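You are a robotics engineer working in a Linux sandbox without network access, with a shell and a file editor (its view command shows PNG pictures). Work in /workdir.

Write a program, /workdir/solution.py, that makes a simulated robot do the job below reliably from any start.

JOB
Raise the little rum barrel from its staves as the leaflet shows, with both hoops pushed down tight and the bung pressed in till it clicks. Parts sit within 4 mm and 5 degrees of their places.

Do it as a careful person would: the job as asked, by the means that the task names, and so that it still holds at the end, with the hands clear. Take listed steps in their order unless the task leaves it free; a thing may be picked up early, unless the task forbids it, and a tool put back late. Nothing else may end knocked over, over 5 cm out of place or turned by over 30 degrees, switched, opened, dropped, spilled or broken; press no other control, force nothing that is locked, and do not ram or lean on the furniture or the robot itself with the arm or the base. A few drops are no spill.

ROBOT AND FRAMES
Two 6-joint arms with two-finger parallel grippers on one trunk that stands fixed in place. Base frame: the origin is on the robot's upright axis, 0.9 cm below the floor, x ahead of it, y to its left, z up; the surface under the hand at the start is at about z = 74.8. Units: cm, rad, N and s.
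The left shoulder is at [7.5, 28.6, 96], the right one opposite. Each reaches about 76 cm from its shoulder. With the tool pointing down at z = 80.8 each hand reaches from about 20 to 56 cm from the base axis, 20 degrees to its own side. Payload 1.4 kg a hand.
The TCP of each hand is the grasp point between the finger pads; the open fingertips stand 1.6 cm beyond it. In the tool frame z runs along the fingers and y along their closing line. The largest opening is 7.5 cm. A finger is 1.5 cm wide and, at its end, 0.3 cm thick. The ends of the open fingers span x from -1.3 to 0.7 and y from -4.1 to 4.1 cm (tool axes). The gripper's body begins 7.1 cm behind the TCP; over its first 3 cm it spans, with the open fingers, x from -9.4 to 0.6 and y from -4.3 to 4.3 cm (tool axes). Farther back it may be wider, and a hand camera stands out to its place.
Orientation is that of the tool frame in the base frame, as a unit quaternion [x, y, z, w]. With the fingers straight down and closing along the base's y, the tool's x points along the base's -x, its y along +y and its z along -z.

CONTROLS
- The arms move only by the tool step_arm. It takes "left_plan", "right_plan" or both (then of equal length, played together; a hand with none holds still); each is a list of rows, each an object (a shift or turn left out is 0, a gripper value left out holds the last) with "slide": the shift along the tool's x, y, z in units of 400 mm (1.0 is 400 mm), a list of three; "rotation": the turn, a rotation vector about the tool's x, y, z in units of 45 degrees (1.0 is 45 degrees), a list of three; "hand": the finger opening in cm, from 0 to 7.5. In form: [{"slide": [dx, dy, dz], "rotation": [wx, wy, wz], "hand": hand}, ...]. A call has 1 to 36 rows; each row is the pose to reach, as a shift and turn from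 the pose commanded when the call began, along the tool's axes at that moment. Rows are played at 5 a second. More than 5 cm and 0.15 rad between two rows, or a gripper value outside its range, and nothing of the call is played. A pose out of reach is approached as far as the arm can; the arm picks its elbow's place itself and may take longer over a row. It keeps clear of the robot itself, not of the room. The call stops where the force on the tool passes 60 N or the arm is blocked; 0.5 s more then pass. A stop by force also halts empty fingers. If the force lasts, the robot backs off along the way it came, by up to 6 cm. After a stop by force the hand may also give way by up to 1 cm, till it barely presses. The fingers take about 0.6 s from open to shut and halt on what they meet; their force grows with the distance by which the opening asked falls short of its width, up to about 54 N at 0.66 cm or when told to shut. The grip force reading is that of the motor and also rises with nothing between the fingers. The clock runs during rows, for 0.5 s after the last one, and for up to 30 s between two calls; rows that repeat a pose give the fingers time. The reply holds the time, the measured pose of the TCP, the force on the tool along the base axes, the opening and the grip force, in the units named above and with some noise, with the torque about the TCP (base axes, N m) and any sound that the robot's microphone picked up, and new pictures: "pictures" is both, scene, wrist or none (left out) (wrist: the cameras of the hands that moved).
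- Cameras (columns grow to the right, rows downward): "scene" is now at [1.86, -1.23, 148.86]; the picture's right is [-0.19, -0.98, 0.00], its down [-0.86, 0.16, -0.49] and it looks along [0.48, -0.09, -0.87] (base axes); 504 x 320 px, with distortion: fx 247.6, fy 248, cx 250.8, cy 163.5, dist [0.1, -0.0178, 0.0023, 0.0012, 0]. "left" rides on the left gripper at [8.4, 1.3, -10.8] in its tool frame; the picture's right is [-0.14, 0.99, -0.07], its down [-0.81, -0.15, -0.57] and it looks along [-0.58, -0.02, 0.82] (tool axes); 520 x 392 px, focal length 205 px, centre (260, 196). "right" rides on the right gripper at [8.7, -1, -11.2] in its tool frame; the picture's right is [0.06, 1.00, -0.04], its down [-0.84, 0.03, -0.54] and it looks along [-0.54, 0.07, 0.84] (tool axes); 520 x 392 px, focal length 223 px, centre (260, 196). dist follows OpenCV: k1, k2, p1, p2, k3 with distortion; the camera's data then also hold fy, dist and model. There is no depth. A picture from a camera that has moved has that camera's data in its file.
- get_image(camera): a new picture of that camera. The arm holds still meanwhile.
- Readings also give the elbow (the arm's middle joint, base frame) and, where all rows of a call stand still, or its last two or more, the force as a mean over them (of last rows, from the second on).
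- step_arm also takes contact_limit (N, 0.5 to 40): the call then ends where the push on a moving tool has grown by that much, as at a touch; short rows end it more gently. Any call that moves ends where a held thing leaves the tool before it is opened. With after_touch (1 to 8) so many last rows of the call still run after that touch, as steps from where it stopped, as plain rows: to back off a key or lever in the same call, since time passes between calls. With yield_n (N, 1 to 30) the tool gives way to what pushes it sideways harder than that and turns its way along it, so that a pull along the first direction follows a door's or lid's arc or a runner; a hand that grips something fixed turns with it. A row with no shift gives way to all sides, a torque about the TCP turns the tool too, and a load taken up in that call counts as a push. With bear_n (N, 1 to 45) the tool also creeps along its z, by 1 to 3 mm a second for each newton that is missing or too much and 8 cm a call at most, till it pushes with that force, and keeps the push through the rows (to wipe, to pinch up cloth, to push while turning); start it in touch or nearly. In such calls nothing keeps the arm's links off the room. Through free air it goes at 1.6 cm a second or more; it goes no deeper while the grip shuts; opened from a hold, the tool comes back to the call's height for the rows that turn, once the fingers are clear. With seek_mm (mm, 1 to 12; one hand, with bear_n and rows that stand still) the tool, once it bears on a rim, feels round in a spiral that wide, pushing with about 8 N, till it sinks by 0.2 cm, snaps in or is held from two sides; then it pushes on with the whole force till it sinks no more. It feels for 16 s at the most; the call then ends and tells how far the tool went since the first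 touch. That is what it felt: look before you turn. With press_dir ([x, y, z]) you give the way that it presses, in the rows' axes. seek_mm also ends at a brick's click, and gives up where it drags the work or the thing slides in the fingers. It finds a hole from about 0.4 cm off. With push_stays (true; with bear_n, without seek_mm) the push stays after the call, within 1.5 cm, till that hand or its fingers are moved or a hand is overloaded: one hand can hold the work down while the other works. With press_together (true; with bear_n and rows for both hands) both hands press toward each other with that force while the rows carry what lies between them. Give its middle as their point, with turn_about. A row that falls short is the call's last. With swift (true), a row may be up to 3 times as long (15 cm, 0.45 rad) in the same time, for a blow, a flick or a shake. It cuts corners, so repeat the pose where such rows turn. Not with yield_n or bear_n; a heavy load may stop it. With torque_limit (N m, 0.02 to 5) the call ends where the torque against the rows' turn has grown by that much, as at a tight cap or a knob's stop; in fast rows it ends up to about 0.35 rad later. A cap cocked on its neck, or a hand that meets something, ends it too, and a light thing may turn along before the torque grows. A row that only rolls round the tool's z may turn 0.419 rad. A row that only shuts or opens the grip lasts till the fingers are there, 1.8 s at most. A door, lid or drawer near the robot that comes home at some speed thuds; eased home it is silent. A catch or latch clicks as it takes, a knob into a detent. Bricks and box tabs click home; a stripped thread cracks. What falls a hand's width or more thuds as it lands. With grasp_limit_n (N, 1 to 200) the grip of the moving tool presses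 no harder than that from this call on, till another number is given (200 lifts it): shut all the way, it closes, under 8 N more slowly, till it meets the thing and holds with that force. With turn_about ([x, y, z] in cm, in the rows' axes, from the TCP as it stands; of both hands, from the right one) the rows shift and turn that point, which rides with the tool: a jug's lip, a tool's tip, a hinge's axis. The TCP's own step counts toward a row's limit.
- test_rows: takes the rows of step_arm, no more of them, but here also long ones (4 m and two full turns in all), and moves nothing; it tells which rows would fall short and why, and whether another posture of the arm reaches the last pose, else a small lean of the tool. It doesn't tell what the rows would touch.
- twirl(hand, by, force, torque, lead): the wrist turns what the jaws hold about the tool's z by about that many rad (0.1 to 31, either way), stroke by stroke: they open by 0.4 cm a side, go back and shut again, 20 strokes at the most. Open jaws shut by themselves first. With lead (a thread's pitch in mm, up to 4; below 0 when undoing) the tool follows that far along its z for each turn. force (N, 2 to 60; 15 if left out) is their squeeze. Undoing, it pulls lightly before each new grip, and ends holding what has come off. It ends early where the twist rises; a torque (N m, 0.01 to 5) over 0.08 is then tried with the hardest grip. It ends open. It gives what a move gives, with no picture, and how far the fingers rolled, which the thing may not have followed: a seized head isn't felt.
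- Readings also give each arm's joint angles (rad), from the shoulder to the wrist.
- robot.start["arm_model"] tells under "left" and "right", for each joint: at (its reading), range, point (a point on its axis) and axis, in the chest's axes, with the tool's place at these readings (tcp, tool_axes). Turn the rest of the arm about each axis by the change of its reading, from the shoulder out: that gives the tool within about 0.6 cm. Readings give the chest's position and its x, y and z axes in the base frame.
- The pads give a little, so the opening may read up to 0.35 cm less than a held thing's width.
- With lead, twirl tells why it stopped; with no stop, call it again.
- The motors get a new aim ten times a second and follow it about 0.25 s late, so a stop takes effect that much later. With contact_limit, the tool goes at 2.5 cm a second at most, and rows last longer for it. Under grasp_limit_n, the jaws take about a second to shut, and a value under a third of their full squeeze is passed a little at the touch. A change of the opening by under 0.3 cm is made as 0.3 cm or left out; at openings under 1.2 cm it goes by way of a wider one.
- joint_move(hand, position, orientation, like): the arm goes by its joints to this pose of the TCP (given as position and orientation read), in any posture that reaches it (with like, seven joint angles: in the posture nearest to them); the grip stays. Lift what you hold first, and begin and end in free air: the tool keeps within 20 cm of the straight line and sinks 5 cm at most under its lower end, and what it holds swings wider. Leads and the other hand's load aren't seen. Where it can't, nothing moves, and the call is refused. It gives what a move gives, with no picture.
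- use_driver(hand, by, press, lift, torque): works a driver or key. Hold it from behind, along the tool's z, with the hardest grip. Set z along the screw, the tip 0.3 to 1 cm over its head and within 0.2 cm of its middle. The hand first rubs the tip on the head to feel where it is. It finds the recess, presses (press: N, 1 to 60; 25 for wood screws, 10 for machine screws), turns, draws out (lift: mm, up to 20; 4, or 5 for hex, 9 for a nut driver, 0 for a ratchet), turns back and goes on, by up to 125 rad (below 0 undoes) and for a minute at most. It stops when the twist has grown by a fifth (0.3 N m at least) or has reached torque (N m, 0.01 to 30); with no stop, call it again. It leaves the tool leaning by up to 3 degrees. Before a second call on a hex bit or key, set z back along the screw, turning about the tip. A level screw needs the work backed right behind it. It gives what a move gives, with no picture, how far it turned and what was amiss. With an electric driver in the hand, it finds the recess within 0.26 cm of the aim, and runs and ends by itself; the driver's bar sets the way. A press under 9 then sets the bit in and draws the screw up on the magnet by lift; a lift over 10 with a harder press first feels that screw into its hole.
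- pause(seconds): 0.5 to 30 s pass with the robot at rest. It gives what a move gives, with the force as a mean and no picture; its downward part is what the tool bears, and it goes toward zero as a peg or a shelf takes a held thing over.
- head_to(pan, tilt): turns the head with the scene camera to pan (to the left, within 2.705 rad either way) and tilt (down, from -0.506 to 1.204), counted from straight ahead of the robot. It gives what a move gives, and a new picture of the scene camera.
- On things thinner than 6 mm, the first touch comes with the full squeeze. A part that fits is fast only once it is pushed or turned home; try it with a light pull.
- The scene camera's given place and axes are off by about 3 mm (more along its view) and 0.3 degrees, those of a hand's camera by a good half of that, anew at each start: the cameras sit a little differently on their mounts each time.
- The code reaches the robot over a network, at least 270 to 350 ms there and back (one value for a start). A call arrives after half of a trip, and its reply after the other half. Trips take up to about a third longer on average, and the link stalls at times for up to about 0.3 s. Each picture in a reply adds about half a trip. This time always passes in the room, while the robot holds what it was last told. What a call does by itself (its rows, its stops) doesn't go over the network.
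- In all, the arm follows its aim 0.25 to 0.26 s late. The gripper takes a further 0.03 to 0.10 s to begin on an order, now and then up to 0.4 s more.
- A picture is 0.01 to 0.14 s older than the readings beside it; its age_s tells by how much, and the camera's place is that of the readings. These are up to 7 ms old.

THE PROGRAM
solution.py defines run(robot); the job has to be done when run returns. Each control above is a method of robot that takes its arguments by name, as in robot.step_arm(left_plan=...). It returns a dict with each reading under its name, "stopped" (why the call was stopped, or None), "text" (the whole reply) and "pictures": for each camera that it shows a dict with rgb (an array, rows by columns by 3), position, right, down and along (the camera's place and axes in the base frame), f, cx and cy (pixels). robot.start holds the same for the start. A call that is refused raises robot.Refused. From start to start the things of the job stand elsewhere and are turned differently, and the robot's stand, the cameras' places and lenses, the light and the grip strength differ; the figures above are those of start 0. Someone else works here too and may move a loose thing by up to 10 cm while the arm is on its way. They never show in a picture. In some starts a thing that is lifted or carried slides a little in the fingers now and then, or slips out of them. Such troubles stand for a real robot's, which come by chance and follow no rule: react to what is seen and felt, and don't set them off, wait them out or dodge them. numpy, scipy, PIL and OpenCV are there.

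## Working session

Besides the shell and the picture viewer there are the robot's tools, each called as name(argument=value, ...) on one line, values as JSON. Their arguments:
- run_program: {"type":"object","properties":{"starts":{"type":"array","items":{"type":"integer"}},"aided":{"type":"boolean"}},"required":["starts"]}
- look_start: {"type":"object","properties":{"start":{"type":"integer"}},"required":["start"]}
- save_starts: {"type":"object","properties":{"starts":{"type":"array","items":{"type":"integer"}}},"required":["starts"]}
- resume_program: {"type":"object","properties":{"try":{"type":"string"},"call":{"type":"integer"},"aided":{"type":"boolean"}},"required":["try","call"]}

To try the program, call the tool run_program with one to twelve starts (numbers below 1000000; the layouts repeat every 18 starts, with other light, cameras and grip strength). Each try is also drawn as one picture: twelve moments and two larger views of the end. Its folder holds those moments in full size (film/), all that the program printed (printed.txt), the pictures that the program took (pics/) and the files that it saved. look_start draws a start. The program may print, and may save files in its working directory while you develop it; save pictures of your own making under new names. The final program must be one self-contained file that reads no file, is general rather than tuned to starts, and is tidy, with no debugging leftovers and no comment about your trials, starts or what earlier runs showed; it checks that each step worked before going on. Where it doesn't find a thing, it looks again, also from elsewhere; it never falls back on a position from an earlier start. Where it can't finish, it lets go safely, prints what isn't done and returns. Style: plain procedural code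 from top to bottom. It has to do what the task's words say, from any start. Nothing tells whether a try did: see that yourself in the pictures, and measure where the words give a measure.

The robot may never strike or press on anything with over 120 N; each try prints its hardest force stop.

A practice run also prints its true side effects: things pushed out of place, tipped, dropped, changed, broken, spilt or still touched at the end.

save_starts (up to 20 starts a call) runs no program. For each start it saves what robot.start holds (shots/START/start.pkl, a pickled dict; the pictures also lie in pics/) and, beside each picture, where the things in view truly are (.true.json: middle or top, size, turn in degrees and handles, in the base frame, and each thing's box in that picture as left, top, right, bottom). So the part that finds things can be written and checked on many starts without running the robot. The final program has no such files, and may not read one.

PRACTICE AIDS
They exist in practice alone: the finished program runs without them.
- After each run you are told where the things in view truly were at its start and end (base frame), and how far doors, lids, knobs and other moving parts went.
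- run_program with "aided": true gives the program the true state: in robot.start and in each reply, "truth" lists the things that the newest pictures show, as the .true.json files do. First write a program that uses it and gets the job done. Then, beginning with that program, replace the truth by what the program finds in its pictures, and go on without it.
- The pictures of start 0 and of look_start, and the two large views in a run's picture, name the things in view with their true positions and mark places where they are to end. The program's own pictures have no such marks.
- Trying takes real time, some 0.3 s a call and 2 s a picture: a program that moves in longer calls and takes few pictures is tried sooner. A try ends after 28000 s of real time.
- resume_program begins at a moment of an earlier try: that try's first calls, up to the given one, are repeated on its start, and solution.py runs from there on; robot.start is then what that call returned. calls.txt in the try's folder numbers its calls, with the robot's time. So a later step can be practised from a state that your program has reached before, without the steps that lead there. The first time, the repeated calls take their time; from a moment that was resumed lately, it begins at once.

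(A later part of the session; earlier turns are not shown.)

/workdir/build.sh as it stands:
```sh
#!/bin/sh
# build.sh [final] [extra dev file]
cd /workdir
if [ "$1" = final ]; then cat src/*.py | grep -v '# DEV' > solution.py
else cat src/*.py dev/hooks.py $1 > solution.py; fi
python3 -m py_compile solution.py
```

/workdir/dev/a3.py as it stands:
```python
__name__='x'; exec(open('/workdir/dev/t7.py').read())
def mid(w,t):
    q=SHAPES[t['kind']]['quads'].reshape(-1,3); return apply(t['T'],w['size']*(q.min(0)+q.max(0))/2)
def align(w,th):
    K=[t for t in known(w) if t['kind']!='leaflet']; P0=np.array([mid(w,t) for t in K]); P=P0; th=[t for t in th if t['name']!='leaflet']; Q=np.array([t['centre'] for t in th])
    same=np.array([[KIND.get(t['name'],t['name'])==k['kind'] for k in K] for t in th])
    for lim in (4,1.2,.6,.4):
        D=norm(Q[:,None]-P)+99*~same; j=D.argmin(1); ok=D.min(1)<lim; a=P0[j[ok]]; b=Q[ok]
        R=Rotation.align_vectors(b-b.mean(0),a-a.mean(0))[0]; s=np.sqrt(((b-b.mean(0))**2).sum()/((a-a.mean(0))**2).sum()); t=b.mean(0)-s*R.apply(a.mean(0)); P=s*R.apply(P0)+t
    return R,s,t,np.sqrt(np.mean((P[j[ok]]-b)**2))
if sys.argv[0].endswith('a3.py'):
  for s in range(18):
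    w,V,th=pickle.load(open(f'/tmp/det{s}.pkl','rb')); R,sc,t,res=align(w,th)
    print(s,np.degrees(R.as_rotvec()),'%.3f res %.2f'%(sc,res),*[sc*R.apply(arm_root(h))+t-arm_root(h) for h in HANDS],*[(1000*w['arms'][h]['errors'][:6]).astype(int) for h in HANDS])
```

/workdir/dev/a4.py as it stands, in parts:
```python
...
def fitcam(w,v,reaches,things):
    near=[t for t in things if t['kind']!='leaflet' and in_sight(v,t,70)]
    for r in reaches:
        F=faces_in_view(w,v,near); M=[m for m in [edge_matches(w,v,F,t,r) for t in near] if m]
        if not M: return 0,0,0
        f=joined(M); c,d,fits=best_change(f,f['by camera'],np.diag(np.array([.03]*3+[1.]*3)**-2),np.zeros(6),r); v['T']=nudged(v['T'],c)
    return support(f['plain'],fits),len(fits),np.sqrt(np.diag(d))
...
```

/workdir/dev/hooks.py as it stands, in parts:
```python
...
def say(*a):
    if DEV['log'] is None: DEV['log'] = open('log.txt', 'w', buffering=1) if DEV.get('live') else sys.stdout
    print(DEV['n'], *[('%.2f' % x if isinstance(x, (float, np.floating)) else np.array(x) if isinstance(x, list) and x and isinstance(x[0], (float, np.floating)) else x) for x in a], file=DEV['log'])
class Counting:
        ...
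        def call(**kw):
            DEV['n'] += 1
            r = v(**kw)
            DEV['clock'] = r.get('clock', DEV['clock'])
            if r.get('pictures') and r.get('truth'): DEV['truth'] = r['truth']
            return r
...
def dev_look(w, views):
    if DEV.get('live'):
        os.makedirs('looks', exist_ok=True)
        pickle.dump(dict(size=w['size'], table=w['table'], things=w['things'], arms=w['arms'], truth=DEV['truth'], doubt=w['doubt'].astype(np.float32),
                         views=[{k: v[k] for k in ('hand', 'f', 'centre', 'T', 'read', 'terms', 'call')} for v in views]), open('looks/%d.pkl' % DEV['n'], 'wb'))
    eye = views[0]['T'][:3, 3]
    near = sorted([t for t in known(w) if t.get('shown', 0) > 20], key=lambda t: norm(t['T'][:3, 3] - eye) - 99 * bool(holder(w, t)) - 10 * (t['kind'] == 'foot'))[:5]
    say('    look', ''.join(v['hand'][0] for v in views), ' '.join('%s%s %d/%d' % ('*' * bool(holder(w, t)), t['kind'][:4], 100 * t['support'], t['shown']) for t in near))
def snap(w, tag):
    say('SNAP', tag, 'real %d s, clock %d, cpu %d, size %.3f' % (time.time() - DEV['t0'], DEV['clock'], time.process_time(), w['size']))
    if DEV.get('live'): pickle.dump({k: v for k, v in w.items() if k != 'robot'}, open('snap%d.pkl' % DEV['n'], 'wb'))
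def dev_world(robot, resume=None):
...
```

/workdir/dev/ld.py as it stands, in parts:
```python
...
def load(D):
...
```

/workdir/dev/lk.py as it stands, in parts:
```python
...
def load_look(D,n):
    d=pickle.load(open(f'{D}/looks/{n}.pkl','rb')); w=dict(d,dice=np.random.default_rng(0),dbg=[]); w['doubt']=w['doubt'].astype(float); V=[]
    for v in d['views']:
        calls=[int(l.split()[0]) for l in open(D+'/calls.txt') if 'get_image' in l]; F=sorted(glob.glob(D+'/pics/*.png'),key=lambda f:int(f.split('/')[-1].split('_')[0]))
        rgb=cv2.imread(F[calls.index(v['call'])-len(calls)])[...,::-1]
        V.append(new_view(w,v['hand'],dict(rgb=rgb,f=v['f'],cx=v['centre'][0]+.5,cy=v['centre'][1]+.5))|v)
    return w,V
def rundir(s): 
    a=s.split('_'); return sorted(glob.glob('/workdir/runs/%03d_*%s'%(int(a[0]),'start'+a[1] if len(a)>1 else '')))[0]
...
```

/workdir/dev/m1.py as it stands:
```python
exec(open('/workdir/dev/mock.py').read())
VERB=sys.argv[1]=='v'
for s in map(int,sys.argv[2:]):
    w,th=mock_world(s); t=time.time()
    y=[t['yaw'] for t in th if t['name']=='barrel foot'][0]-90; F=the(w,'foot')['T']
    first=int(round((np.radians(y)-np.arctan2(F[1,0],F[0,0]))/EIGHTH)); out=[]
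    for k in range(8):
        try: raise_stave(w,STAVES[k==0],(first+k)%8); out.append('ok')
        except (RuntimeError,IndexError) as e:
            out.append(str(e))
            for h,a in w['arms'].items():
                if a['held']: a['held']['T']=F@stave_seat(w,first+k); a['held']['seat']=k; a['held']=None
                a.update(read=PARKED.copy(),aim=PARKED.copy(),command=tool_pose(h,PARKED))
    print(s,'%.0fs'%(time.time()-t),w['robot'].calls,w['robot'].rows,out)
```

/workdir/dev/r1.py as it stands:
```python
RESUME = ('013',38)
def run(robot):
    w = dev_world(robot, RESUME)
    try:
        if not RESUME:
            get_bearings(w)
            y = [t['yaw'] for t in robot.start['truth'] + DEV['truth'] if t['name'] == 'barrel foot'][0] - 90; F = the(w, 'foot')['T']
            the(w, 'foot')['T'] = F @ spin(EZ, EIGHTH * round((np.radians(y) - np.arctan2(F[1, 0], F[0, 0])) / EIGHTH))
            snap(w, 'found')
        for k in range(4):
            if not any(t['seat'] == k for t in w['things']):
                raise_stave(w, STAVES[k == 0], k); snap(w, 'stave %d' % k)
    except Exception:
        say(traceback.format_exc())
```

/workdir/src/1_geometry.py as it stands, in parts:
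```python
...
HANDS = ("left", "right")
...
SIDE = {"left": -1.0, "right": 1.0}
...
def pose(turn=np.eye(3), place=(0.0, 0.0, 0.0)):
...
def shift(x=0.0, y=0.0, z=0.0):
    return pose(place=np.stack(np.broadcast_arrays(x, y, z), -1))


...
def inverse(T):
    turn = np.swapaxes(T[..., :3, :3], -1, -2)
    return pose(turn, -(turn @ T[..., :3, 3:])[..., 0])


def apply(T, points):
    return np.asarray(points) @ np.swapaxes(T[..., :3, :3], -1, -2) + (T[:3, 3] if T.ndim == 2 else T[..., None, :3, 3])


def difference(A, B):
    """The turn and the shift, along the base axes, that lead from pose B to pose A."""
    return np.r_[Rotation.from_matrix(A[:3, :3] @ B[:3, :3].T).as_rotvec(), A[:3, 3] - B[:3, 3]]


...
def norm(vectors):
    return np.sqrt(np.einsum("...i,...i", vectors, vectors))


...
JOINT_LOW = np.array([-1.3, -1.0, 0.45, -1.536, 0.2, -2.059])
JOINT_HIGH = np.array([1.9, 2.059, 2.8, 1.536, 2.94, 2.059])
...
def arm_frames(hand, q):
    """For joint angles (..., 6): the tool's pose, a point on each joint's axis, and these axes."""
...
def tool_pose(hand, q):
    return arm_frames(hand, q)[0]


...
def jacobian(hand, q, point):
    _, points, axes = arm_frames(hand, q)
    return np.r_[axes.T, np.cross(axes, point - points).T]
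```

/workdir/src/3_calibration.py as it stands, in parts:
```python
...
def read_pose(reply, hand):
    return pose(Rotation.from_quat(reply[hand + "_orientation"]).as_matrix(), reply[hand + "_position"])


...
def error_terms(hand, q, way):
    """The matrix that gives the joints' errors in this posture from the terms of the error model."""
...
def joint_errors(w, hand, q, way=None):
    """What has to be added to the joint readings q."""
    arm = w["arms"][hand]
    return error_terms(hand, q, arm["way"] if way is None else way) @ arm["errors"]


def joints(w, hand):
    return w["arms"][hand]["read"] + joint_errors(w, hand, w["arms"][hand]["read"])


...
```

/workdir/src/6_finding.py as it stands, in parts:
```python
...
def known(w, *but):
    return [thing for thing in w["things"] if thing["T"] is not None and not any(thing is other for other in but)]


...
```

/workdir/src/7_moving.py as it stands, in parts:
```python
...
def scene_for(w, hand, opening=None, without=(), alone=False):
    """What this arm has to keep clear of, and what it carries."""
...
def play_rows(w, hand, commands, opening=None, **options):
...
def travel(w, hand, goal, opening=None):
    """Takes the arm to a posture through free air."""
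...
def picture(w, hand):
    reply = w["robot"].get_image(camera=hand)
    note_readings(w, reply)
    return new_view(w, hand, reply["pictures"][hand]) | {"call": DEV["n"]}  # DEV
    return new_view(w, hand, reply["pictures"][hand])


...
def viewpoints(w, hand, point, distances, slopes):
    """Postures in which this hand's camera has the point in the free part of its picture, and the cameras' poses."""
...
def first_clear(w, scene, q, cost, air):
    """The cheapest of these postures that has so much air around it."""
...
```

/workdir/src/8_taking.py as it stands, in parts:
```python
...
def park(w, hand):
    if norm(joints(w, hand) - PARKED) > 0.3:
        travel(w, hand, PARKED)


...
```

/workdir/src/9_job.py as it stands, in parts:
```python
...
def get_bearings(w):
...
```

```bash
cd /workdir && cat > dev/a5.py <<'E'
exec(open('/workdir/dev/a4.py').read())
st,log=pickle.load(open('/workdir/runs/011_start15/log.pkl','rb'))
for l in log[8:16]:
    r=l['r']; q=np.array(r['right_joint angles']); print(q,difference(read_pose(r,'right'),tool_pose('right',q)),r['chest position'],r['chest axes'][0])
D=rundir('14'); w0=pickle.load(open(rundir('13')+'/snap38.pkl','rb')); th=pickle.load(open('/tmp/det15.pkl','rb'))[2]
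R,sc,t,res=align(w0,th); print(np.degrees(R.as_rotvec()),sc,res)
for n in (115,119,125,128,131):
    w,V=load_look(D,n)
    print(n,[ (x['name'][:4],np.round(min((sc*R.apply(mid(w,k))+t-x['centre'] for k in known(w)),key=norm),1).tolist()) for x in w['truth'] if x['name']!='leaflet'])
E
python3 dev/a5.py
```

```text
[ 0.89 -0.13  0.    1.62  1.29  1.59  0.87] [ -1.39   0.09   0.15  15.18   9.27 -41.03] [0.0, -0.0, 95.99] [1.0, 0.0, 0.0]
[-0.43 -0.21  0.    2.12  1.    0.92  1.87] [  1.2    1.09  -0.58  22.19  -8.5  -33.49] [0.0, -0.0, 95.99] [1.0, 0.0, 0.0]
[-0.43 -0.07  0.    1.9   1.29  1.4  -0.32] [ -0.76   1.     1.29   4.07  -9.9  -42.17] [0.0, -0.0, 95.99] [1.0, 0.0, 0.0]
[ 0.9   0.15  0.    1.87  0.75  2.31 -1.83] [  0.26   1.    -2.31  33.82  -3.58 -41.04] [0.0, -0.0, 95.99] [1.0, 0.0, 0.0]
[ 0.64  0.72  0.    0.83  1.31  1.8  -1.88] [  1.38   1.62  -1.75   8.1  -14.23 -38.73] [0.0, -0.0, 95.99] [1.0, 0.0, 0.0]
[ 0.05  0.48  0.    1.28  1.41  1.98 -1.83] [  1.35   0.37  -2.07  -2.2  -17.44 -41.59] [0.0, -0.0, 95.99] [1.0, 0.0, 0.0]
[-0.3   0.29  0.    1.39  1.14  1.54 -1.87] [ -2.42  -0.1    1.97   6.99 -17.66 -42.09] [0.0, -0.0, 95.99] [1.0, 0.0, 0.0]
[-0.47 -0.23  0.    1.87  0.94  1.57 -1.68] [ -2.54   0.27   1.48  20.12 -30.03 -36.93] [0.0, -0.0, 95.99] [1.0, 0.0, 0.0]
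[-0.07 -0.28 -2.15] 0.9973379034524681 0.041032895661172124
115 [('barr', [-0.0, -0.0, 0.1]), ('tap ', [-0.1, -0.0, 0.0]), ('oak ', [-0.1, -0.0, -0.0]), ('oak ', [-0.0, 0.0, 0.0]), ('oak ', [-0.0, -0.0, -0.0]), ('oak ', [0.0, 0.0, -0.0]), ('oak ', [0.0, -0.1, 0.0]), ('oak ', [-0.1, -0.0, -0.0]), ('oak ', [-0.0, -0.1, 0.1]), ('wide', [-0.0, -0.0, -0.1]), ('smal', [-0.0, 0.1, -0.1]), ('barr', [-0.1, 0.1, 0.0]), ('barr', [-0.0, 0.0, 0.1]), ('stav', [-0.1, 0.1, 0.1]), ('stav', [-0.1, -0.0, 0.1]), ('bung', [-0.1, -0.1, 0.0])]
119 [('barr', [-0.0, 0.0, 0.0]), ('tap ', [-0.1, 0.0, 0.0]), ('oak ', [-0.1, -0.0, -0.0]), ('oak ', [-0.0, 0.0, 0.0]), ('oak ', [-0.1, -0.0, -0.0]), ('oak ', [0.0, 0.0, 0.1]), ('oak ', [-0.0, -0.0, 0.0]), ('oak ', [-0.1, 0.0, -0.0]), ('oak ', [-0.4, 0.1, 0.4]), ('wide', [-0.3, 0.0, -0.0]), ('smal', [-0.0, 0.1, -0.1]), ('barr', [-0.1, 0.1, 0.0]), ('barr', [-0.0, 0.0, 0.1]), ('stav', [-0.1, -0.0, 0.1]), ('bung', [-0.1, -0.0, 0.0])]
125 [('barr', [-0.1, 0.0, 0.1]), ('tap ', [-0.1, 0.0, 0.0]), ('oak ', [-0.1, 0.0, -0.0]), ('oak ', [-0.0, 0.0, 0.0]), ('oak ', [-0.1, -0.0, -0.0]), ('oak ', [0.0, -0.0, 0.1]), ('oak ', [-0.0, -0.0, 0.0]), ('oak ', [-0.1, 0.0, -0.0]), ('oak ', [-0.4, 0.0, 0.3]), ('wide', [-0.5, 0.1, -0.0]), ('smal', [-0.0, 0.0, -0.1]), ('barr', [-0.2, 0.1, 0.0]), ('barr', [-0.0, 0.0, 0.1]), ('stav', [-0.1, -0.0, 0.1]), ('bung', [-0.1, -0.0, 0.1])]
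128 [('barr', [-0.1, 0.0, 0.1]), ('tap ', [-0.1, 0.0, 0.0]), ('oak ', [-0.1, 0.0, -0.0]), ('oak ', [-0.0, 0.0, 0.0]), ('oak ', [-0.1, -0.0, -0.0]), ('oak ', [-0.1, -0.1, 0.1]), ('oak ', [-0.0, -0.0, 0.0]), ('oak ', [-0.1, 0.0, -0.0]), ('oak ', [-0.7, 0.7, 0.6]), ('wide', [-0.5, 0.2, 0.0]), ('smal', [-0.0, 0.0, -0.1]), ('barr', [-0.1, 0.1, 0.0]), ('barr', [-0.0, 0.0, 0.1]), ('stav', [-0.1, -0.0, 0.1]), ('bung', [-0.1, -0.0, 0.1])]
131 [('barr', [-0.0, 0.0, 0.0]), ('tap ', [-0.1, 0.0, 0.0]), ('oak ', [-0.1, 0.0, -0.0]), ('oak ', [-0.0, 0.0, 0.0]), ('oak ', [-0.1, -0.0, -0.0]), ('oak ', [-0.1, -0.1, 0.1]), ('oak ', [-0.0, -0.0, 0.0]), ('oak ', [-0.1, 0.1, -0.0]), ('oak ', [-0.0, 0.1, -0.0]), ('wide', [-0.5, 0.2, 0.0]), ('smal', [-0.0, 0.1, -0.1]), ('barr', [-0.1, 0.1, -0.0]), ('barr', [-0.0, 0.1, 0.1]), ('stav', [-0.1, 0.0, 0.1]), ('bung', [-0.1, -0.0, 0.0])]
```

```bash
cd /workdir && cat > dev/a5.py <<'E'
exec(open('/workdir/dev/a4.py').read())
from scipy.optimize import least_squares
st,log=pickle.load(open('/workdir/runs/011_start15/log.pkl','rb'))
for l in log[8:16:3]:
    r=l['r']; q=np.delete(r['right_joint angles'],2); print(q,difference(read_pose(r,'right'),tool_pose('right',q)))
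print(st['right_position'],np.delete(st['right_joint angles'],2))
out=pickle.load(open('/tmp/cams15.pkl','rb'))
for h in HANDS:
    O=[]; last=9
    for o in out:
        if o[1]==h and norm(o[2]-last)>.5: O.append(o); last=o[2]
    def res(p,O): return np.concatenate([difference(T,shift(*p[6:9])@tool_pose(h,q+p[:6]+np.diag(error_terms(h,q,way)[:,12:18])*p[9:15]))*[20,20,20,1,1,1] for n,_,q,T,way,_ in O]+[p[9:15]*10])
    f=least_squares(res,np.zeros(15),args=([o for o in O if o[0]!=119],)); print(h,(1000*f.x).astype(int))
    for o,r in zip(O,res(f.x,O)[:-6].reshape(-1,6)): print('  ',o[0],o[2],tool_pose(h,o[2])[:3,3].astype(int),(r[:3]*50).astype(int),r[3:])
E
python3 dev/a5.py
```

```text
[ 0.89 -0.13  1.62  1.29  1.59  0.87] [-0.    0.   -0.   -0.   -0.03 -0.  ]
[ 0.9   0.15  1.87  0.75  2.31 -1.83] [ 0.   -0.   -0.    0.01 -0.02  0.03]
[-0.3   0.29  1.39  1.14  1.54 -1.87] [ 0.    0.    0.   -0.01 -0.05 -0.05]
[32.64, -36.74, 99.52] [-0.21  0.19  1.56  1.41  1.58 -0.22]
left [   3    0  -27    5   21   95  -44   69 -333    0    1   15    3    9    0]
   40 [0.31 0.49 2.05 1.02 1.95 1.09] [27 25 81] [-6 -2  6] [ 0.04  0.4  -0.03]
   72 [ 0.45 -0.06  2.39  0.2   1.4   0.66] [33 10 88] [ 5 -2  3] [0.27 0.16 0.15]
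   137 [ 0.58  0.55  1.9  -0.54  0.81  0.98] [41 -9 95] [12 -3  6] [ 0.09 -0.01  0.21]
   150 [ 0.76  0.46  1.41  0.81  1.24 -0.21] [35 -4 95] [ 9 -4  2] [ 0.06 -0.11 -0.02]
   205 [ 0.81 -0.22  2.16  0.5   1.05 -2.  ] [ 28   0 101] [ 14 -11   5] [-0.35 -0.04 -0.02]
   225 [0.81 0.69 1.02 0.99 1.6  0.53] [39 -7 95] [ 7 -2 -4] [ 0.08 -0.21 -0.03]
   272 [ 0.1   0.87  1.25  1.03  1.56 -0.24] [47 26 81] [-6  1  3] [0.11 0.01 0.01]
   0 [ 0.88 -0.13  1.62  1.29  1.59  0.87] [ 21   6 106] [ 4 -6  0] [ 0.16 -0.05  0.  ]
   0 [-0.44 -0.21  2.12  1.01  0.91  1.86] [ 35  29 101] [-5 -3 -1] [-0.08  0.1   0.03]
   0 [-0.42 -0.07  1.9   1.29  1.4  -0.33] [26 37 97] [-8 -6  3] [0.16 0.02 0.03]
   0 [ 0.9   0.14  1.87  0.76  2.31 -1.83] [ 40   9 101] [ 6 -3  1] [-0.09  0.15 -0.12]
   0 [ 0.64  0.72  0.86  1.29  1.8  -1.88] [ 51   5 100] [ 4 -1 -2] [-0.32 -0.09 -0.04]
   0 [ 0.05  0.48  1.27  1.41  1.98 -1.83] [46 38 99] [-2 -2  1] [-0.19 -0.02 -0.08]
   0 [-0.31  0.29  1.39  1.14  1.54 -1.88] [ 46  46 101] [-8 -1  0] [-0.08 -0.17 -0.06]
   0 [-0.47 -0.23  1.87  0.94  1.56 -1.69] [ 34  49 106] [-11  -4  -4] [ 0.14 -0.15 -0.05]
right [  -10   -11   -13   -97   -12    29 -2341   314   102     0     9    10     3    19    -1]
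   55 [-0.04 -0.18  1.81  1.18  0.92 -1.63] [ 36 -24 104] [ 0  0 -6] [0.07 0.06 0.07]
   72 [ 0.62  0.47  1.38  1.12  1.09 -0.64] [35 -2 94] [-9  0 -4] [ 0.07 -0.14 -0.17]
   119 [0.13 1.14 0.69 1.25 1.92 1.15] [ 56 -25  82] [10 -4 -4] [ 1.13 -0.54 -0.13]
   150 [0.01 0.42 2.19 0.4  0.86 0.22] [ 34 -18  82] [-1  0 -2] [-0.05 -0.24  0.02]
   193 [-0.44  0.25  2.29  0.73  1.58  0.39] [ 25 -37  81] [ 6 -5  0] [ 0.03 -0.07  0.07]
   202 [ 0.36  0.22  1.87  1.1   1.02 -1.79] [ 33 -13  91] [-6  0 -8] [ 0.04 -0.06 -0.04]
   225 [ 0.08  0.39  1.91  0.48  0.96 -0.56] [ 44 -19  86] [-4 -2 -3] [ 0.07 -0.22  0.14]
   303 [ 0.57  0.56  1.22  1.05  1.79 -0.06] [45 -9 95] [-9  2  0] [-0.14  0.04 -0.02]
   0 [ 0.89 -0.13  1.62  1.29  1.6   0.88] [ 21  -6 106] [-11  10  -1] [-0.21  0.12 -0.39]
   0 [-0.43 -0.21  2.12  1.01  0.91  1.87] [ 36 -29 101] [ 4 -5  2] [0.01 0.14 0.1 ]
   0 [-0.43 -0.07  1.9   1.3   1.4  -0.32] [ 26 -37  97] [ 0 -5 -6] [ 0.   -0.04  0.02]
   0 [ 0.9   0.14  1.87  0.75  2.31 -1.83] [ 40  -9 101] [-13   0  -1] [ 0.01  0.01 -0.34]
   0 [ 0.64  0.72  0.83  1.31  1.8  -1.88] [ 51  -5 100] [-3 -3  0] [-0.02  0.07 -0.1 ]
   0 [ 0.05  0.48  1.28  1.4   1.98 -1.83] [ 46 -38  99] [-1 -7 -2] [-0.04  0.08  0.16]
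   0 [-0.31  0.3   1.39  1.14  1.54 -1.87] [ 46 -46 101] [  0 -10   2] [0.04 0.15 0.3 ]
   0 [-0.47 -0.23  1.87  0.94  1.57 -1.68] [ 34 -49 105] [ 0 -8  4] [0.12 0.1  0.15]
```

```bash
cd /workdir && cat > dev/r2.py <<'E'
def run(robot):
    w = dev_world(robot, ('013',38)); h='right'; rng=np.random.default_rng(1); data=[]; cams=[]
    try:
        Q=[np.array(q) for q in ([0.13,1.14,0.69,1.25,1.92,1.15],[0.13,1.0,0.69,1.35,1.92,1.15],[0.13,.9,1.0,1.2,1.92,1.15],[0.13,.7,1.3,1.1,1.92,1.15],[0.13,1.,0.8,1.3,1.6,1.15],[0.13,1.,0.8,1.3,1.6,1.8])]
        for p in ([55,0,76],[50,-25,76],[45,15,76],[58,-25,76],[45,-40,76],[30,0,76]):
            q,c=viewpoints(w,h,np.array(p),(18,24),(.6,.9,1.2))
            for k in range(3):
                b=first_clear(w,scene_for(w,h),q,-q[:,1]*(k<2)+rng.uniform(0,.5,len(q)),3)
                if b is not None: Q.append(b-w['arms'][h]['errors'][:6])
        for q in Q:
            try: travel(w,h,q+joint_errors(w,h,q))
            except RuntimeError as e: say(e); continue
            dev_look(w,[picture(w,h)])
        for q0 in ([0.62,0.47,1.38,1.12,1.09,-0.64],[0.3,0.7,1.0,1.1,1.6,0.5]):
            q=np.array(q0); travel(w,h,q); dq=np.zeros(6)
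            for k in range(40):
                dq=np.clip(dq+rng.normal(0,1,6)*rng.choice([0,.004,.01,.02],6),-.05,.05)
                r=play_rows(w,h,np.array([tool_pose(h,q+dq)]*(1 if k<20 else 2)))
                data.append((q+dq,w['arms'][h]['read'],r['right_wrist_force'],r['right_ft_torque']))
        pickle.dump(data,open('fric.pkl','wb'))
    except Exception:
        say(traceback.format_exc())
E
./build.sh dev/r2.py
```

```text
(no output)
```

resume_program(try="013_start15", call=38, aided=true)

```text
start 15: the program ran to its end; ended at 273 s after 131 calls; force stops 0; side effects: none; picture: runs/015_start15/film.png
truly, at the start (base frame, cm): barrel foot middle [41.9, -1.6, 77.1], turned -103.0 degrees; tap stave middle [26.6, 26.9, 76.1], turned 136.0 degrees; oak stave middle [58.6, 0.5, 75.7], turned 178.0 degrees; oak stave middle [24.4, 10.5, 75.7], turned 77.0 degrees; oak stave middle [52.4, 25.6, 75.7], turned 76.0 degrees; oak stave middle [48.6, -28.1, 75.7], turned -57.0 degrees; oak stave middle [28.5, -41.9, 75.7], turned 41.0 degrees; oak stave middle [28.8, -12.8, 75.7], turned -95.0 degrees; oak stave middle [59.1, -29.3, 76.5], turned -152.0 degrees; wide hoop middle [47.8, -40.3, 75.4], turned -76.0 degrees; small hoop middle [42.5, 43.4, 75.3], turned 172.0 degrees; barrel head middle [27.3, -2.0, 75.7], turned -84.0 degrees; barrel bung middle [21.9, -15.8, 75.9], turned -93.0 degrees; bung block middle [35.4, -35.9, 75.6], turned -67.0 degrees; stave block middle [41.5, 20.3, 76.1], turned -111.0 degrees; stave block middle [45.1, -19.2, 76.1], turned -45.0 degrees
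truly, at the end (base frame, cm): barrel foot middle [41.9, -1.6, 77.1], turned -103.0 degrees; tap stave middle [26.6, 26.9, 76.1], turned 136.0 degrees; oak stave middle [58.6, 0.5, 75.7], turned 178.0 degrees; oak stave middle [24.4, 10.5, 75.7], turned 77.0 degrees; oak stave middle [52.4, 25.6, 75.7], turned 76.0 degrees; oak stave middle [48.6, -28.1, 75.7], turned -57.0 degrees; oak stave middle [28.5, -41.9, 75.7], turned 41.0 degrees; oak stave middle [28.8, -12.8, 75.7], turned -95.0 degrees; oak stave middle [59.1, -29.3, 76.5], turned -152.0 degrees; wide hoop middle [47.8, -40.3, 75.4], turned -76.0 degrees; small hoop middle [42.5, 43.4, 75.3], turned 172.0 degrees; barrel head middle [27.3, -2.0, 75.7], turned -84.0 degrees; barrel bung middle [21.9, -15.8, 75.9], turned -93.0 degrees; stave block middle [45.1, -19.2, 76.1], turned -45.0 degrees; leaflet middle [74.6, -6.2, 88.6], turned -91.0 degrees; bung block middle [35.4, -35.9, 75.6], turned -67.0 degrees
```

```bash
cd /workdir && grep -v -E '^[0-9]+ +(\.|look)' runs/015*/log.txt | head; cat > dev/a6.py <<'E'
exec(open('/workdir/dev/a4.py').read())
D=rundir('15')
for n in sorted(int(f.split('/')[-1][:-4]) for f in glob.glob(D+'/looks/*')):
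    w,V=load_look(D,n); v=V[0]; T0=v['T']; s,c,d=fitcam(w,v,(30,20,12,8,4,2,2),w['things']); x=difference(v['T'],T0)
    print(n,v['read'],tool_pose('right',v['read'])[:3,3].astype(int),'%.2f'%s,c,(1000*x[:3]).astype(int),x[3:])
data=pickle.load(open(D+'/fric.pkl','rb')); C=np.array([d[0] for d in data])*1000; R=np.array([d[1] for d in data])*1000
im=np.full((560,1260,3),255,np.uint8)
for j in range(6):
  for b in range(2):
    o=np.array([105+210*j,140+280*b]); cv2.line(im,tuple(o-[100,0]),tuple(o+[100,0]),(200,)*3); cv2.line(im,tuple(o-[0,120]),tuple(o+[0,120]),(200,)*3)
    for y in (-20,-10,10,20): cv2.line(im,tuple(o+[-100,6*y]),tuple(o+[100,6*y]),(235,)*3)
    for k in range(40*b+1,40*b+40): cv2.circle(im,tuple((o+[3*(R[k,j]-R[k-1,j]),-6*(C[k,j]-R[k,j])]).astype(int)),2,(0,0,255) if k%40<20 else (255,0,0),-1)
cv2.imwrite('/workdir/pics/m.png',im)
E
python3 dev/a6.py
```

```text
40 [0.13 1.13 0.71 1.25 1.92 1.15] [ 56 -25  82] 0.93 281 [10  3 -1] [ 1.2  -0.54 -0.25]
42 [0.13 1.02 0.67 1.35 1.92 1.15] [ 55 -25  88] 0.89 374 [9 7 0] [ 1.24 -0.47 -0.36]
44 [0.13 0.9  1.01 1.19 1.91 1.15] [ 52 -25  85] 0.91 367 [ 5  6 -1] [ 0.66 -0.4  -0.09]
46 [0.13 0.71 1.29 1.11 1.93 1.16] [ 49 -26  86] 0.93 442 [ 3  3 -2] [ 0.09 -0.3   0.1 ]
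48 [0.13 0.98 0.83 1.29 1.6  1.15] [ 53 -19  86] 0.94 328 [3 4 0] [ 1.07 -0.42 -0.25]
50 [0.13 1.01 0.78 1.32 1.6  1.8 ] [ 56 -19  86] 0.92 259 [4 5 0] [ 1.06 -0.36 -0.27]
52 [0.44 1.2  0.59 1.1  1.52 0.5 ] [53 -4 81] 0.87 263 [-5 14 -2] [ 1.57 -0.52 -0.37]
54 [0.7  1.22 0.66 1.16 2.43 0.54] [51 -6 83] 0.87 351 [-4  6 -4] [ 0.88 -0.42 -0.38]
56 [0.14 1.09 0.96 1.11 0.89 1.58] [53 -9 84] 0.88 630 [ 0  4 -2] [ 0.9  -0.36 -0.29]
58 [-0.28  1.32  0.67  1.45  0.57  0.01] [ 51 -28  83] 0.93 470 [ 0 -2 -1] [ 1.52 -0.36 -0.34]
60 [-0.28  1.34  0.63  1.47  0.57 -0.  ] [ 51 -28  83] 0.93 473 [ 1  0 -2] [ 1.62 -0.44 -0.42]
62 [0.18 0.53 1.58 0.95 1.85 0.88] [ 44 -24  86] 0.89 524 [ 2  2 -1] [ 0.04 -0.28  0.09]
64 [0.56 1.33 0.56 0.85 0.99 1.18] [48 11 81] 0.91 240 [-9  9 -5] [ 1.74 -0.46 -0.55]
66 [ 0.66  1.17  0.76  0.82  0.83 -1.64] [48 13 82] 0.78 562 [-13   9  -5] [ 1.08 -0.56 -0.58]
68 [0.74 1.   0.85 0.93 1.21 0.37] [40 11 87] 0.92 584 [-15   5  -2] [ 0.63 -0.32 -0.37]
70 [-0.36  1.18  0.79  1.42  0.88  1.42] [ 54 -33  85] 0.93 415 [ 1 -4 -2] [ 1.2  -0.42 -0.24]
72 [-0.27  1.19  0.63  1.34  0.68  0.09] [ 54 -29  88] 0.87 306 [ 0  0 -6] [ 1.29 -0.52 -0.28]
74 [ 0.23  0.46  1.9   0.28  1.91 -0.15] [ 48 -26  84] 0.92 439 [-1  1  1] [ 0.01 -0.32  0.03]
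76 [-0.57  1.15  0.88  1.45  1.16  0.25] [ 43 -44  81] 0.90 444 [  0 -10  -1] [ 0.92 -0.31 -0.15]
78 [-0.57  1.12  0.98  1.32  0.85  0.17] [ 46 -42  83] 0.89 392 [ 1 -8  0] [ 0.67 -0.33 -0.05]
80 [ 0.23  0.79  1.49  1.21  2.2  -1.51] [ 44 -34  86] 0.85 456 [ 3 -5 -8] [ 0.02 -0.3   0.02]
83 [ 0.79  1.03  0.98  1.43  1.11 -1.81] [33  3 81] 0.90 447 [-6  0 -6] [ 0.43 -0.34 -0.27]
85 [0.4  1.04 1.07 1.37 0.8  0.66] [37 -2 86] 0.93 844 [-2 -3 -3] [ 0.78 -0.24 -0.23]
87 [ 0.77  0.27  1.99  0.53  1.57 -0.76] [34 -6 86] 0.92 911 [-12   7  -2] [ 0.02 -0.19 -0.13]
```

View /workdir/pics/m.png

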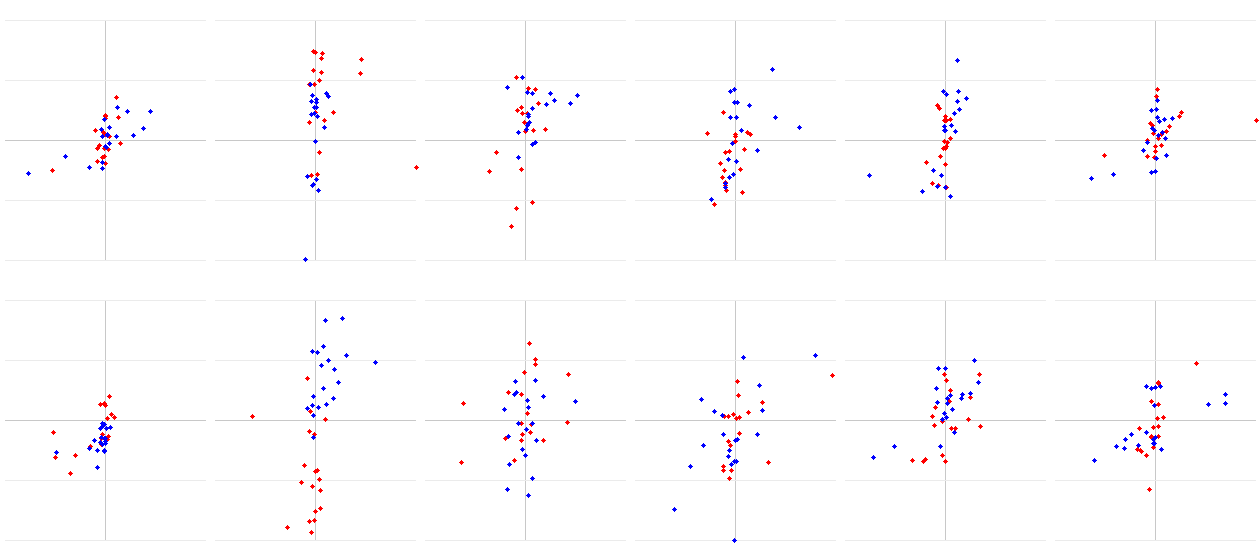

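```bash
cd /workdir && cat > dev/a7.py <<'E'
exec(open('/workdir/dev/a4.py').read())
from scipy.optimize import least_squares
out=pickle.load(open('/tmp/cams15.pkl','rb')); h='right'; O=[]; last=9
for o in out:
    if o[1]==h and norm(o[2]-last)>.5: O.append(o); last=o[2]
if not os.path.exists('/tmp/cams15b.pkl'):
    D=rundir('15'); w0=pickle.load(open(rundir('13')+'/snap38.pkl','rb')); th=pickle.load(open('/tmp/det15.pkl','rb'))[2]
    R,sc,t,res=align(w0,th)
    for n in sorted(int(f.split('/')[-1][:-4]) for f in glob.glob(D+'/looks/*')):
        w,V=load_look(D,n); v=V[0]; fitcam(w,v,(30,20,12,8,4,2,2),w['things']); T=v['T']
        O.append((n,h,v['read'],pose(R.as_matrix()@T[:3,:3],sc*R.apply(T[:3,3])+t)@inverse(w['arms'][h]['mount']),np.diag(v['terms'][:,24:30]),0))
    pickle.dump(O,open('/tmp/cams15b.pkl','wb'))
O=pickle.load(open('/tmp/cams15b.pkl','rb'))
def base(p,q,way): return q+p[:6]+np.diag(error_terms(h,q,way)[:,12:18])*p[9:15]
def m0(p,q,way): return shift(*p[6:9])@tool_pose(h,base(p,q,way))
def m1(p,q,way):
    q1=base(p,q,way); J=jacobian(h,q,tool_pose(h,q)[:3,3])*np.r_[[p[16]]*3,1,1,1][:,None]
    return tool_pose(h,q1+J.T@np.linalg.solve(J@J.T+p[15]**2*np.eye(6),np.r_[0,0,0,p[6:9]]))
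def m2(p,q,way): return shift(*p[6:9]*(1-p[15]*np.exp(-q[2]*p[16]/10)))@tool_pose(h,base(p,q,way))
if sys.argv[0].endswith('a7.py'):
  for m in (m0,m1,m2):
    def res(p): return np.concatenate([difference(T,m(p,q,way))*[20,20,20,1,1,1] for n,_,q,T,way,_ in O]+[p[9:15]*10])
    f=least_squares(res,np.r_[np.zeros(15),3,20]); print(m.__name__,(1000*f.x).astype(int),res(f.x)[:-6].reshape(-1,6).std(0))
  p=np.zeros(15); p[:6]=[-.005,0,0,-.103,-.015,.029]
  for n,_,q,T,way,_ in sorted(O,key=lambda o:o[2][1])[::2]:
    d=difference(T,m0(p,q,way)); print(q,tool_pose(h,q)[:3,3].astype(int),(1000*d[:3]).astype(int),d[3:])
E
python3 dev/a7.py
```

```text
m0 [  -16   -46    39  -116   -16    28 -1539   315   115     0    18    -5    32    17    -2  3000 20000] [0.14 0.09 0.06 0.43 0.25 0.18]
m1 [     -16      -40       16     -115      -14       26    -1952      344      284        0       19        9       21        4        0     5239 32326839] [0.15 0.1  0.07 0.26 0.3  0.18]
m2 [  -14   -17   -14  -101   -15    28 -2324   313   163     0    11    15    17    13    -1  3966 30679] [0.12 0.08 0.06 0.21 0.17 0.16]
[-0.47 -0.23  1.87  0.94  1.57 -1.68] [ 34 -49 105] [ 0 -4 -2] [-2.56  0.31  0.28]
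[-0.04 -0.18  1.81  1.18  0.92 -1.63] [ 36 -24 104] [ -5   1 -14] [-2.43  0.11  0.22]
[-0.43 -0.07  1.9   1.3   1.4  -0.32] [ 26 -37  97] [ -1  -4 -12] [-2.52  0.14  0.25]
[ 0.36  0.22  1.87  1.1   1.02 -1.79] [ 33 -13  91] [-12   0 -14] [-2.26 -0.03  0.09]
[ 0.77  0.27  1.99  0.53  1.57 -0.76] [34 -6 86] [-19   6 -11] [-2.25 -0.22 -0.21]
[ 0.08  0.39  1.91  0.48  0.96 -0.56] [ 44 -19  86] [-10   4 -12] [-2.31 -0.24  0.13]
[ 0.23  0.46  1.9   0.28  1.91 -0.15] [ 48 -26  84] [-4  5 -7] [-2.46 -0.34  0.1 ]
[ 0.05  0.48  1.28  1.4   1.98 -1.83] [ 46 -38  99] [ 0  0 -8] [-2.52  0.15  0.15]
[ 0.57  0.56  1.22  1.05  1.79 -0.06] [45 -9 95] [-15  11  -6] [-2.48  0.01 -0.15]
[ 0.64  0.72  0.83  1.31  1.8  -1.88] [ 51  -5 100] [-11   6  -6] [-2.29  0.04 -0.36]
[0.13 0.9  1.01 1.19 1.91 1.15] [ 52 -25  85] [  4  12 -11] [-1.98 -0.44 -0.18]
[0.74 1.   0.85 0.93 1.21 0.37] [40 11 87] [-25  11 -11] [-1.61 -0.51 -0.77]
[0.13 1.02 0.67 1.35 1.92 1.15] [ 55 -25  88] [ 8 14 -7] [-1.43 -0.43 -0.55]
[0.4  1.04 1.07 1.37 0.8  0.66] [37 -2 86] [-10   3  -8] [-1.61 -0.17 -0.32]
[-0.57  1.12  0.98  1.32  0.85  0.17] [ 46 -42  83] [ 4 -1 -5] [-1.87 -0.07  0.04]
[0.13 1.14 0.69 1.25 1.92 1.15] [ 56 -25  82] [  8   9 -11] [-1.44 -0.58 -0.49]
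[ 0.66  1.17  0.76  0.82  0.83 -1.64] [48 13 82] [-22  12 -15] [-1.12 -0.64 -0.89]
[-0.27  1.19  0.63  1.34  0.68  0.09] [ 54 -29  88] [  0   9 -14] [-1.28 -0.57 -0.33]
[0.7  1.22 0.66 1.16 2.43 0.54] [51 -6 83] [-11  11 -13] [-1.54 -0.71 -0.56]
[0.56 1.33 0.56 0.85 0.99 1.18] [48 11 81] [-18  18 -13] [-0.65 -0.77 -0.97]
```

```bash
cd /workdir && cat > dev/a8.py <<'E'
exec(open('/workdir/dev/a7.py').read())
def feats(h,q,way):
    T,P,A=arm_frames(h,q); p=T[:3,3]; J=jacobian(h,q,p); F={}; E=error_terms(h,q,way)
    for k,n in enumerate(('off','gain','sag','gb','way')):
        for j in range(6): F[n+str(j)]=J[:,j]*E[j,6*k+j]
    for j in range(6): F['sq%d'%j]=J[:,j]*E[j,6+j]**2
    for n,e in zip('xyz',np.eye(3)):
        F['root_t'+n]=np.r_[0,0,0,e]; F['root_r'+n]=np.r_[e,np.cross(e,p-P[0])]; F['tcp_base_r'+n]=np.r_[e,0,0,0]
        F['tool_t'+n]=np.r_[0,0,0,T[:3,:3]@e]; F['tool_r'+n]=np.r_[T[:3,:3]@e,0,0,0]
        for m in range(3): F['lin_%s%d'%(n,m)]=np.r_[0,0,0,e]*(p-[40,0,90])[m]
        for j in range(6): F['q_%s%d'%(n,j)]=np.r_[0,0,0,e]*E[j,6+j]
        F['cos1'+n]=np.r_[0,0,0,e]*(1-np.cos(q[1])); F['exp2'+n]=np.r_[0,0,0,e]*np.exp(-3*(q[2]-.6))
    return F
p0=np.array([-.005,0,0,-.103,-.015,.029])
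W=np.array([30,30,30,1,1,1]); FF=[feats(h,o[2]+p0,o[4]) for o in O]; y=np.concatenate([difference(o[3],tool_pose(h,o[2]+p0))*W for o in O])
X={k:np.concatenate([f[k]*W for f in FF]) for k in FF[0]}
def fit(S):
    A=np.array([X[k] for k in S]).T; c=np.linalg.lstsq(A,y,rcond=None)[0]; return c,(y-A@c)
S=['off%d'%j for j in range(6)]+['root_t'+n for n in 'xyz']+['root_r'+n for n in 'xy']
for it in range(8):
    c,r=fit(S); print(S[-1],r.reshape(-1,6).std(0))
    if it in (0,7): print(dict(zip(S,c.round(3).tolist())))
    S.append(min(X,key=lambda k:fit(S+[k])[1].std()))
E
python3 dev/a8.py
```

```text
root_ry [0.16 0.16 0.12 0.47 0.15 0.3 ]
{'off0': -0.011, 'off1': 0.008, 'off2': 0.015, 'off3': -0.007, 'off4': -0.01, 'off5': 0.002, 'root_tx': -1.835, 'root_ty': 0.211, 'root_tz': 0.181, 'root_rx': -0.012, 'root_ry': -0.011}
cos1x [0.17 0.17 0.12 0.19 0.19 0.18]
gain1 [0.17 0.13 0.12 0.19 0.15 0.13]
way0 [0.17 0.13 0.08 0.18 0.1  0.13]
gain4 [0.13 0.13 0.06 0.18 0.1  0.13]
sag3 [0.12 0.09 0.06 0.19 0.1  0.12]
exp2x [0.12 0.09 0.06 0.15 0.1  0.12]
q_x0 [0.11 0.1  0.06 0.13 0.08 0.12]
{'off0': -0.012, 'off1': 0.011, 'off2': -0.003, 'off3': 0.003, 'off4': -0.009, 'off5': -0.001, 'root_tx': -2.574, 'root_ty': 0.284, 'root_tz': 0.045, 'root_rx': -0.008, 'root_ry': -0.011, 'cos1x': 0.612, 'gain1': 0.012, 'way0': -0.003, 'gain4': -0.007, 'sag3': 0.017, 'exp2x': 0.984, 'q_x0': -0.306}
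```

```bash
cd /workdir && cat > dev/r2.py <<'E'
def run(robot):
    w = dev_world(robot); rng=np.random.default_rng(1)
    try:
        get_bearings(w); snap(w,'found')
        for h in HANDS:
            Q=[]
            for k in range(30):
                p=np.array([rng.uniform(32,58),rng.uniform(-25,25)-10*SIDE[h],76]); want=rng.uniform(JOINT_LOW,JOINT_HIGH)
                if k%2: want[2]=rng.uniform(.4,1.1); want[1]=rng.uniform(.3,1.7)
                q,c=viewpoints(w,h,p,(20,27,34),(.6,.9,1.2))
                b=first_clear(w,scene_for(w,h),q,norm((q-want)*[.5,1,1.5,.3,.3,.2]),5) if len(q) else None
                if b is not None: Q.append(b)
            while Q:
                q=Q.pop(int(np.argmin([norm(x-joints(w,h)) for x in Q])))
                try: travel(w,h,q)
                except RuntimeError as e: say(e); continue
                dev_look(w,[picture(w,h)])
            park(w,h)
    except Exception:
        say(traceback.format_exc())
E
./build.sh dev/r2.py
```

```text
(no output)
```

run_program(starts=[2,14], aided=true)

```text
start 2: the program ran to its end; ended at 42 s after 38 calls; force stops 0; side effects: none; picture: runs/016_start2/film.png
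truly, at the start (base frame, cm): barrel foot middle [52.7, 2.7, 76.2], turned -92.0 degrees; tap stave middle [39.2, 1.9, 75.9], turned -8.0 degrees; oak stave middle [66.5, 14.0, 74.8], turned 43.0 degrees; oak stave middle [30.0, 18.9, 74.8], turned -31.0 degrees; oak stave middle [36.7, 31.4, 74.8], turned -93.0 degrees; oak stave middle [35.0, -36.1, 74.8], turned 16.0 degrees; oak stave middle [46.7, -39.7, 74.8], turned 165.0 degrees; oak stave middle [69.2, 3.8, 74.8], turned 45.0 degrees; oak stave middle [40.5, -14.7, 74.8], turned 179.0 degrees; wide hoop middle [69.7, -31.4, 74.5], turned -42.0 degrees; small hoop middle [56.7, 38.5, 74.3], turned 178.0 degrees; barrel head middle [37.5, 0.4, 74.8], turned -55.0 degrees; barrel bung middle [31.4, -12.3, 75.0], turned -174.0 degrees; bung block middle [42.6, -29.4, 76.6], turned -110.0 degrees; stave block middle [48.5, 20.8, 77.4], turned -80.0 degrees; stave block middle [56.9, -13.0, 75.2], turned -55.0 degrees
truly, at the end (base frame, cm): barrel foot middle [52.7, 2.7, 76.2], turned -92.0 degrees; tap stave middle [39.2, 1.9, 75.9], turned -8.0 degrees; oak stave middle [66.5, 14.0, 74.8], turned 43.0 degrees; oak stave middle [30.0, 18.9, 74.8], turned -31.0 degrees; oak stave middle [36.7, 31.4, 74.8], turned -93.0 degrees; oak stave middle [35.0, -36.1, 74.8], turned 16.0 degrees; oak stave middle [46.7, -39.7, 74.8], turned 165.0 degrees; oak stave middle [69.2, 3.8, 74.8], turned 45.0 degrees; oak stave middle [40.5, -14.7, 74.8], turned 179.0 degrees; wide hoop middle [69.7, -31.4, 74.5], turned -42.0 degrees; small hoop middle [56.7, 38.5, 74.3], turned 178.0 degrees; barrel head middle [37.5, 0.4, 74.8], turned -55.0 degrees; barrel bung middle [31.4, -12.3, 75.0], turned -174.0 degrees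; bung block middle [42.6, -29.4, 76.6], turned -110.0 degrees; stave block middle [48.5, 20.8, 77.4], turned -80.0 degrees

start 14: the program ran to its end; ended at 41 s after 38 calls; force stops 0; side effects: none; picture: runs/016_start14/film.png
truly, at the start (base frame, cm): barrel foot middle [58.7, -0.7, 77.1], turned 107.0 degrees; tap stave middle [51.5, 21.2, 82.8], turned -1.0 degrees; oak stave middle [66.2, 23.7, 75.6], turned -164.0 degrees; oak stave middle [30.2, 16.9, 75.6], turned 40.0 degrees; oak stave middle [45.2, 35.6, 75.6], turned 2.0 degrees; oak stave middle [37.4, 8.5, 75.6], turned -57.0 degrees; oak stave middle [28.3, -19.0, 75.6], turned -36.0 degrees; oak stave middle [63.0, -29.5, 76.9], turned 22.0 degrees; oak stave middle [60.2, -31.1, 75.8], turned -67.0 degrees; wide hoop middle [55.8, 32.7, 75.3], turned -93.0 degrees; small hoop middle [48.3, -34.3, 75.1], turned -101.0 degrees; barrel head middle [32.0, -0.7, 75.6], turned -20.0 degrees; barrel bung middle [33.7, -22.5, 75.9], turned -120.0 degrees; stave block middle [47.8, -16.7, 76.0], turned -96.0 degrees; bung block middle [35.4, -29.3, 75.5], turned -58.0 degrees; stave block middle [51.2, 18.2, 76.0], turned -96.0 degrees
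truly, at the end (base frame, cm): barrel foot middle [58.7, -0.7, 77.1], turned 107.0 degrees; tap stave middle [51.5, 21.2, 82.8], turned -1.0 degrees; oak stave middle [66.2, 23.7, 75.6], turned -164.0 degrees; oak stave middle [30.2, 16.9, 75.6], turned 40.0 degrees; oak stave middle [45.2, 35.6, 75.6], turned 2.0 degrees; oak stave middle [37.4, 8.5, 75.6], turned -57.0 degrees; oak stave middle [28.3, -19.0, 75.6], turned -36.0 degrees; oak stave middle [63.0, -29.5, 76.9], turned 22.0 degrees; oak stave middle [60.2, -31.1, 75.8], turned -67.0 degrees; wide hoop middle [55.8, 32.7, 75.3], turned -93.0 degrees; small hoop middle [48.3, -34.3, 75.1], turned -101.0 degrees; barrel head middle [32.0, -0.7, 75.6], turned -20.0 degrees; barrel bung middle [33.7, -22.5, 75.9], turned -120.0 degrees; bung block middle [35.4, -29.3, 75.5], turned -58.0 degrees; stave block middle [47.8, -16.7, 76.0], turned -96.0 degrees; stave block middle [51.2, 18.2, 76.0], turned -96.0 degrees
```

```bash
cd /workdir && tail -8 runs/016_start2/log.txt
```

```text
38     look ll foot 85/2648 tap  84/936 stav 82/1243 head 87/660 oak  90/526
38 SNAP found real 58 s, clock 41, cpu 29, size 1.009
```

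```bash
cd /workdir && sed -i 's/\]),5) if len/]),2.95) if len/' dev/r2.py && ./build.sh dev/r2.py
```

```text
(no output)
```

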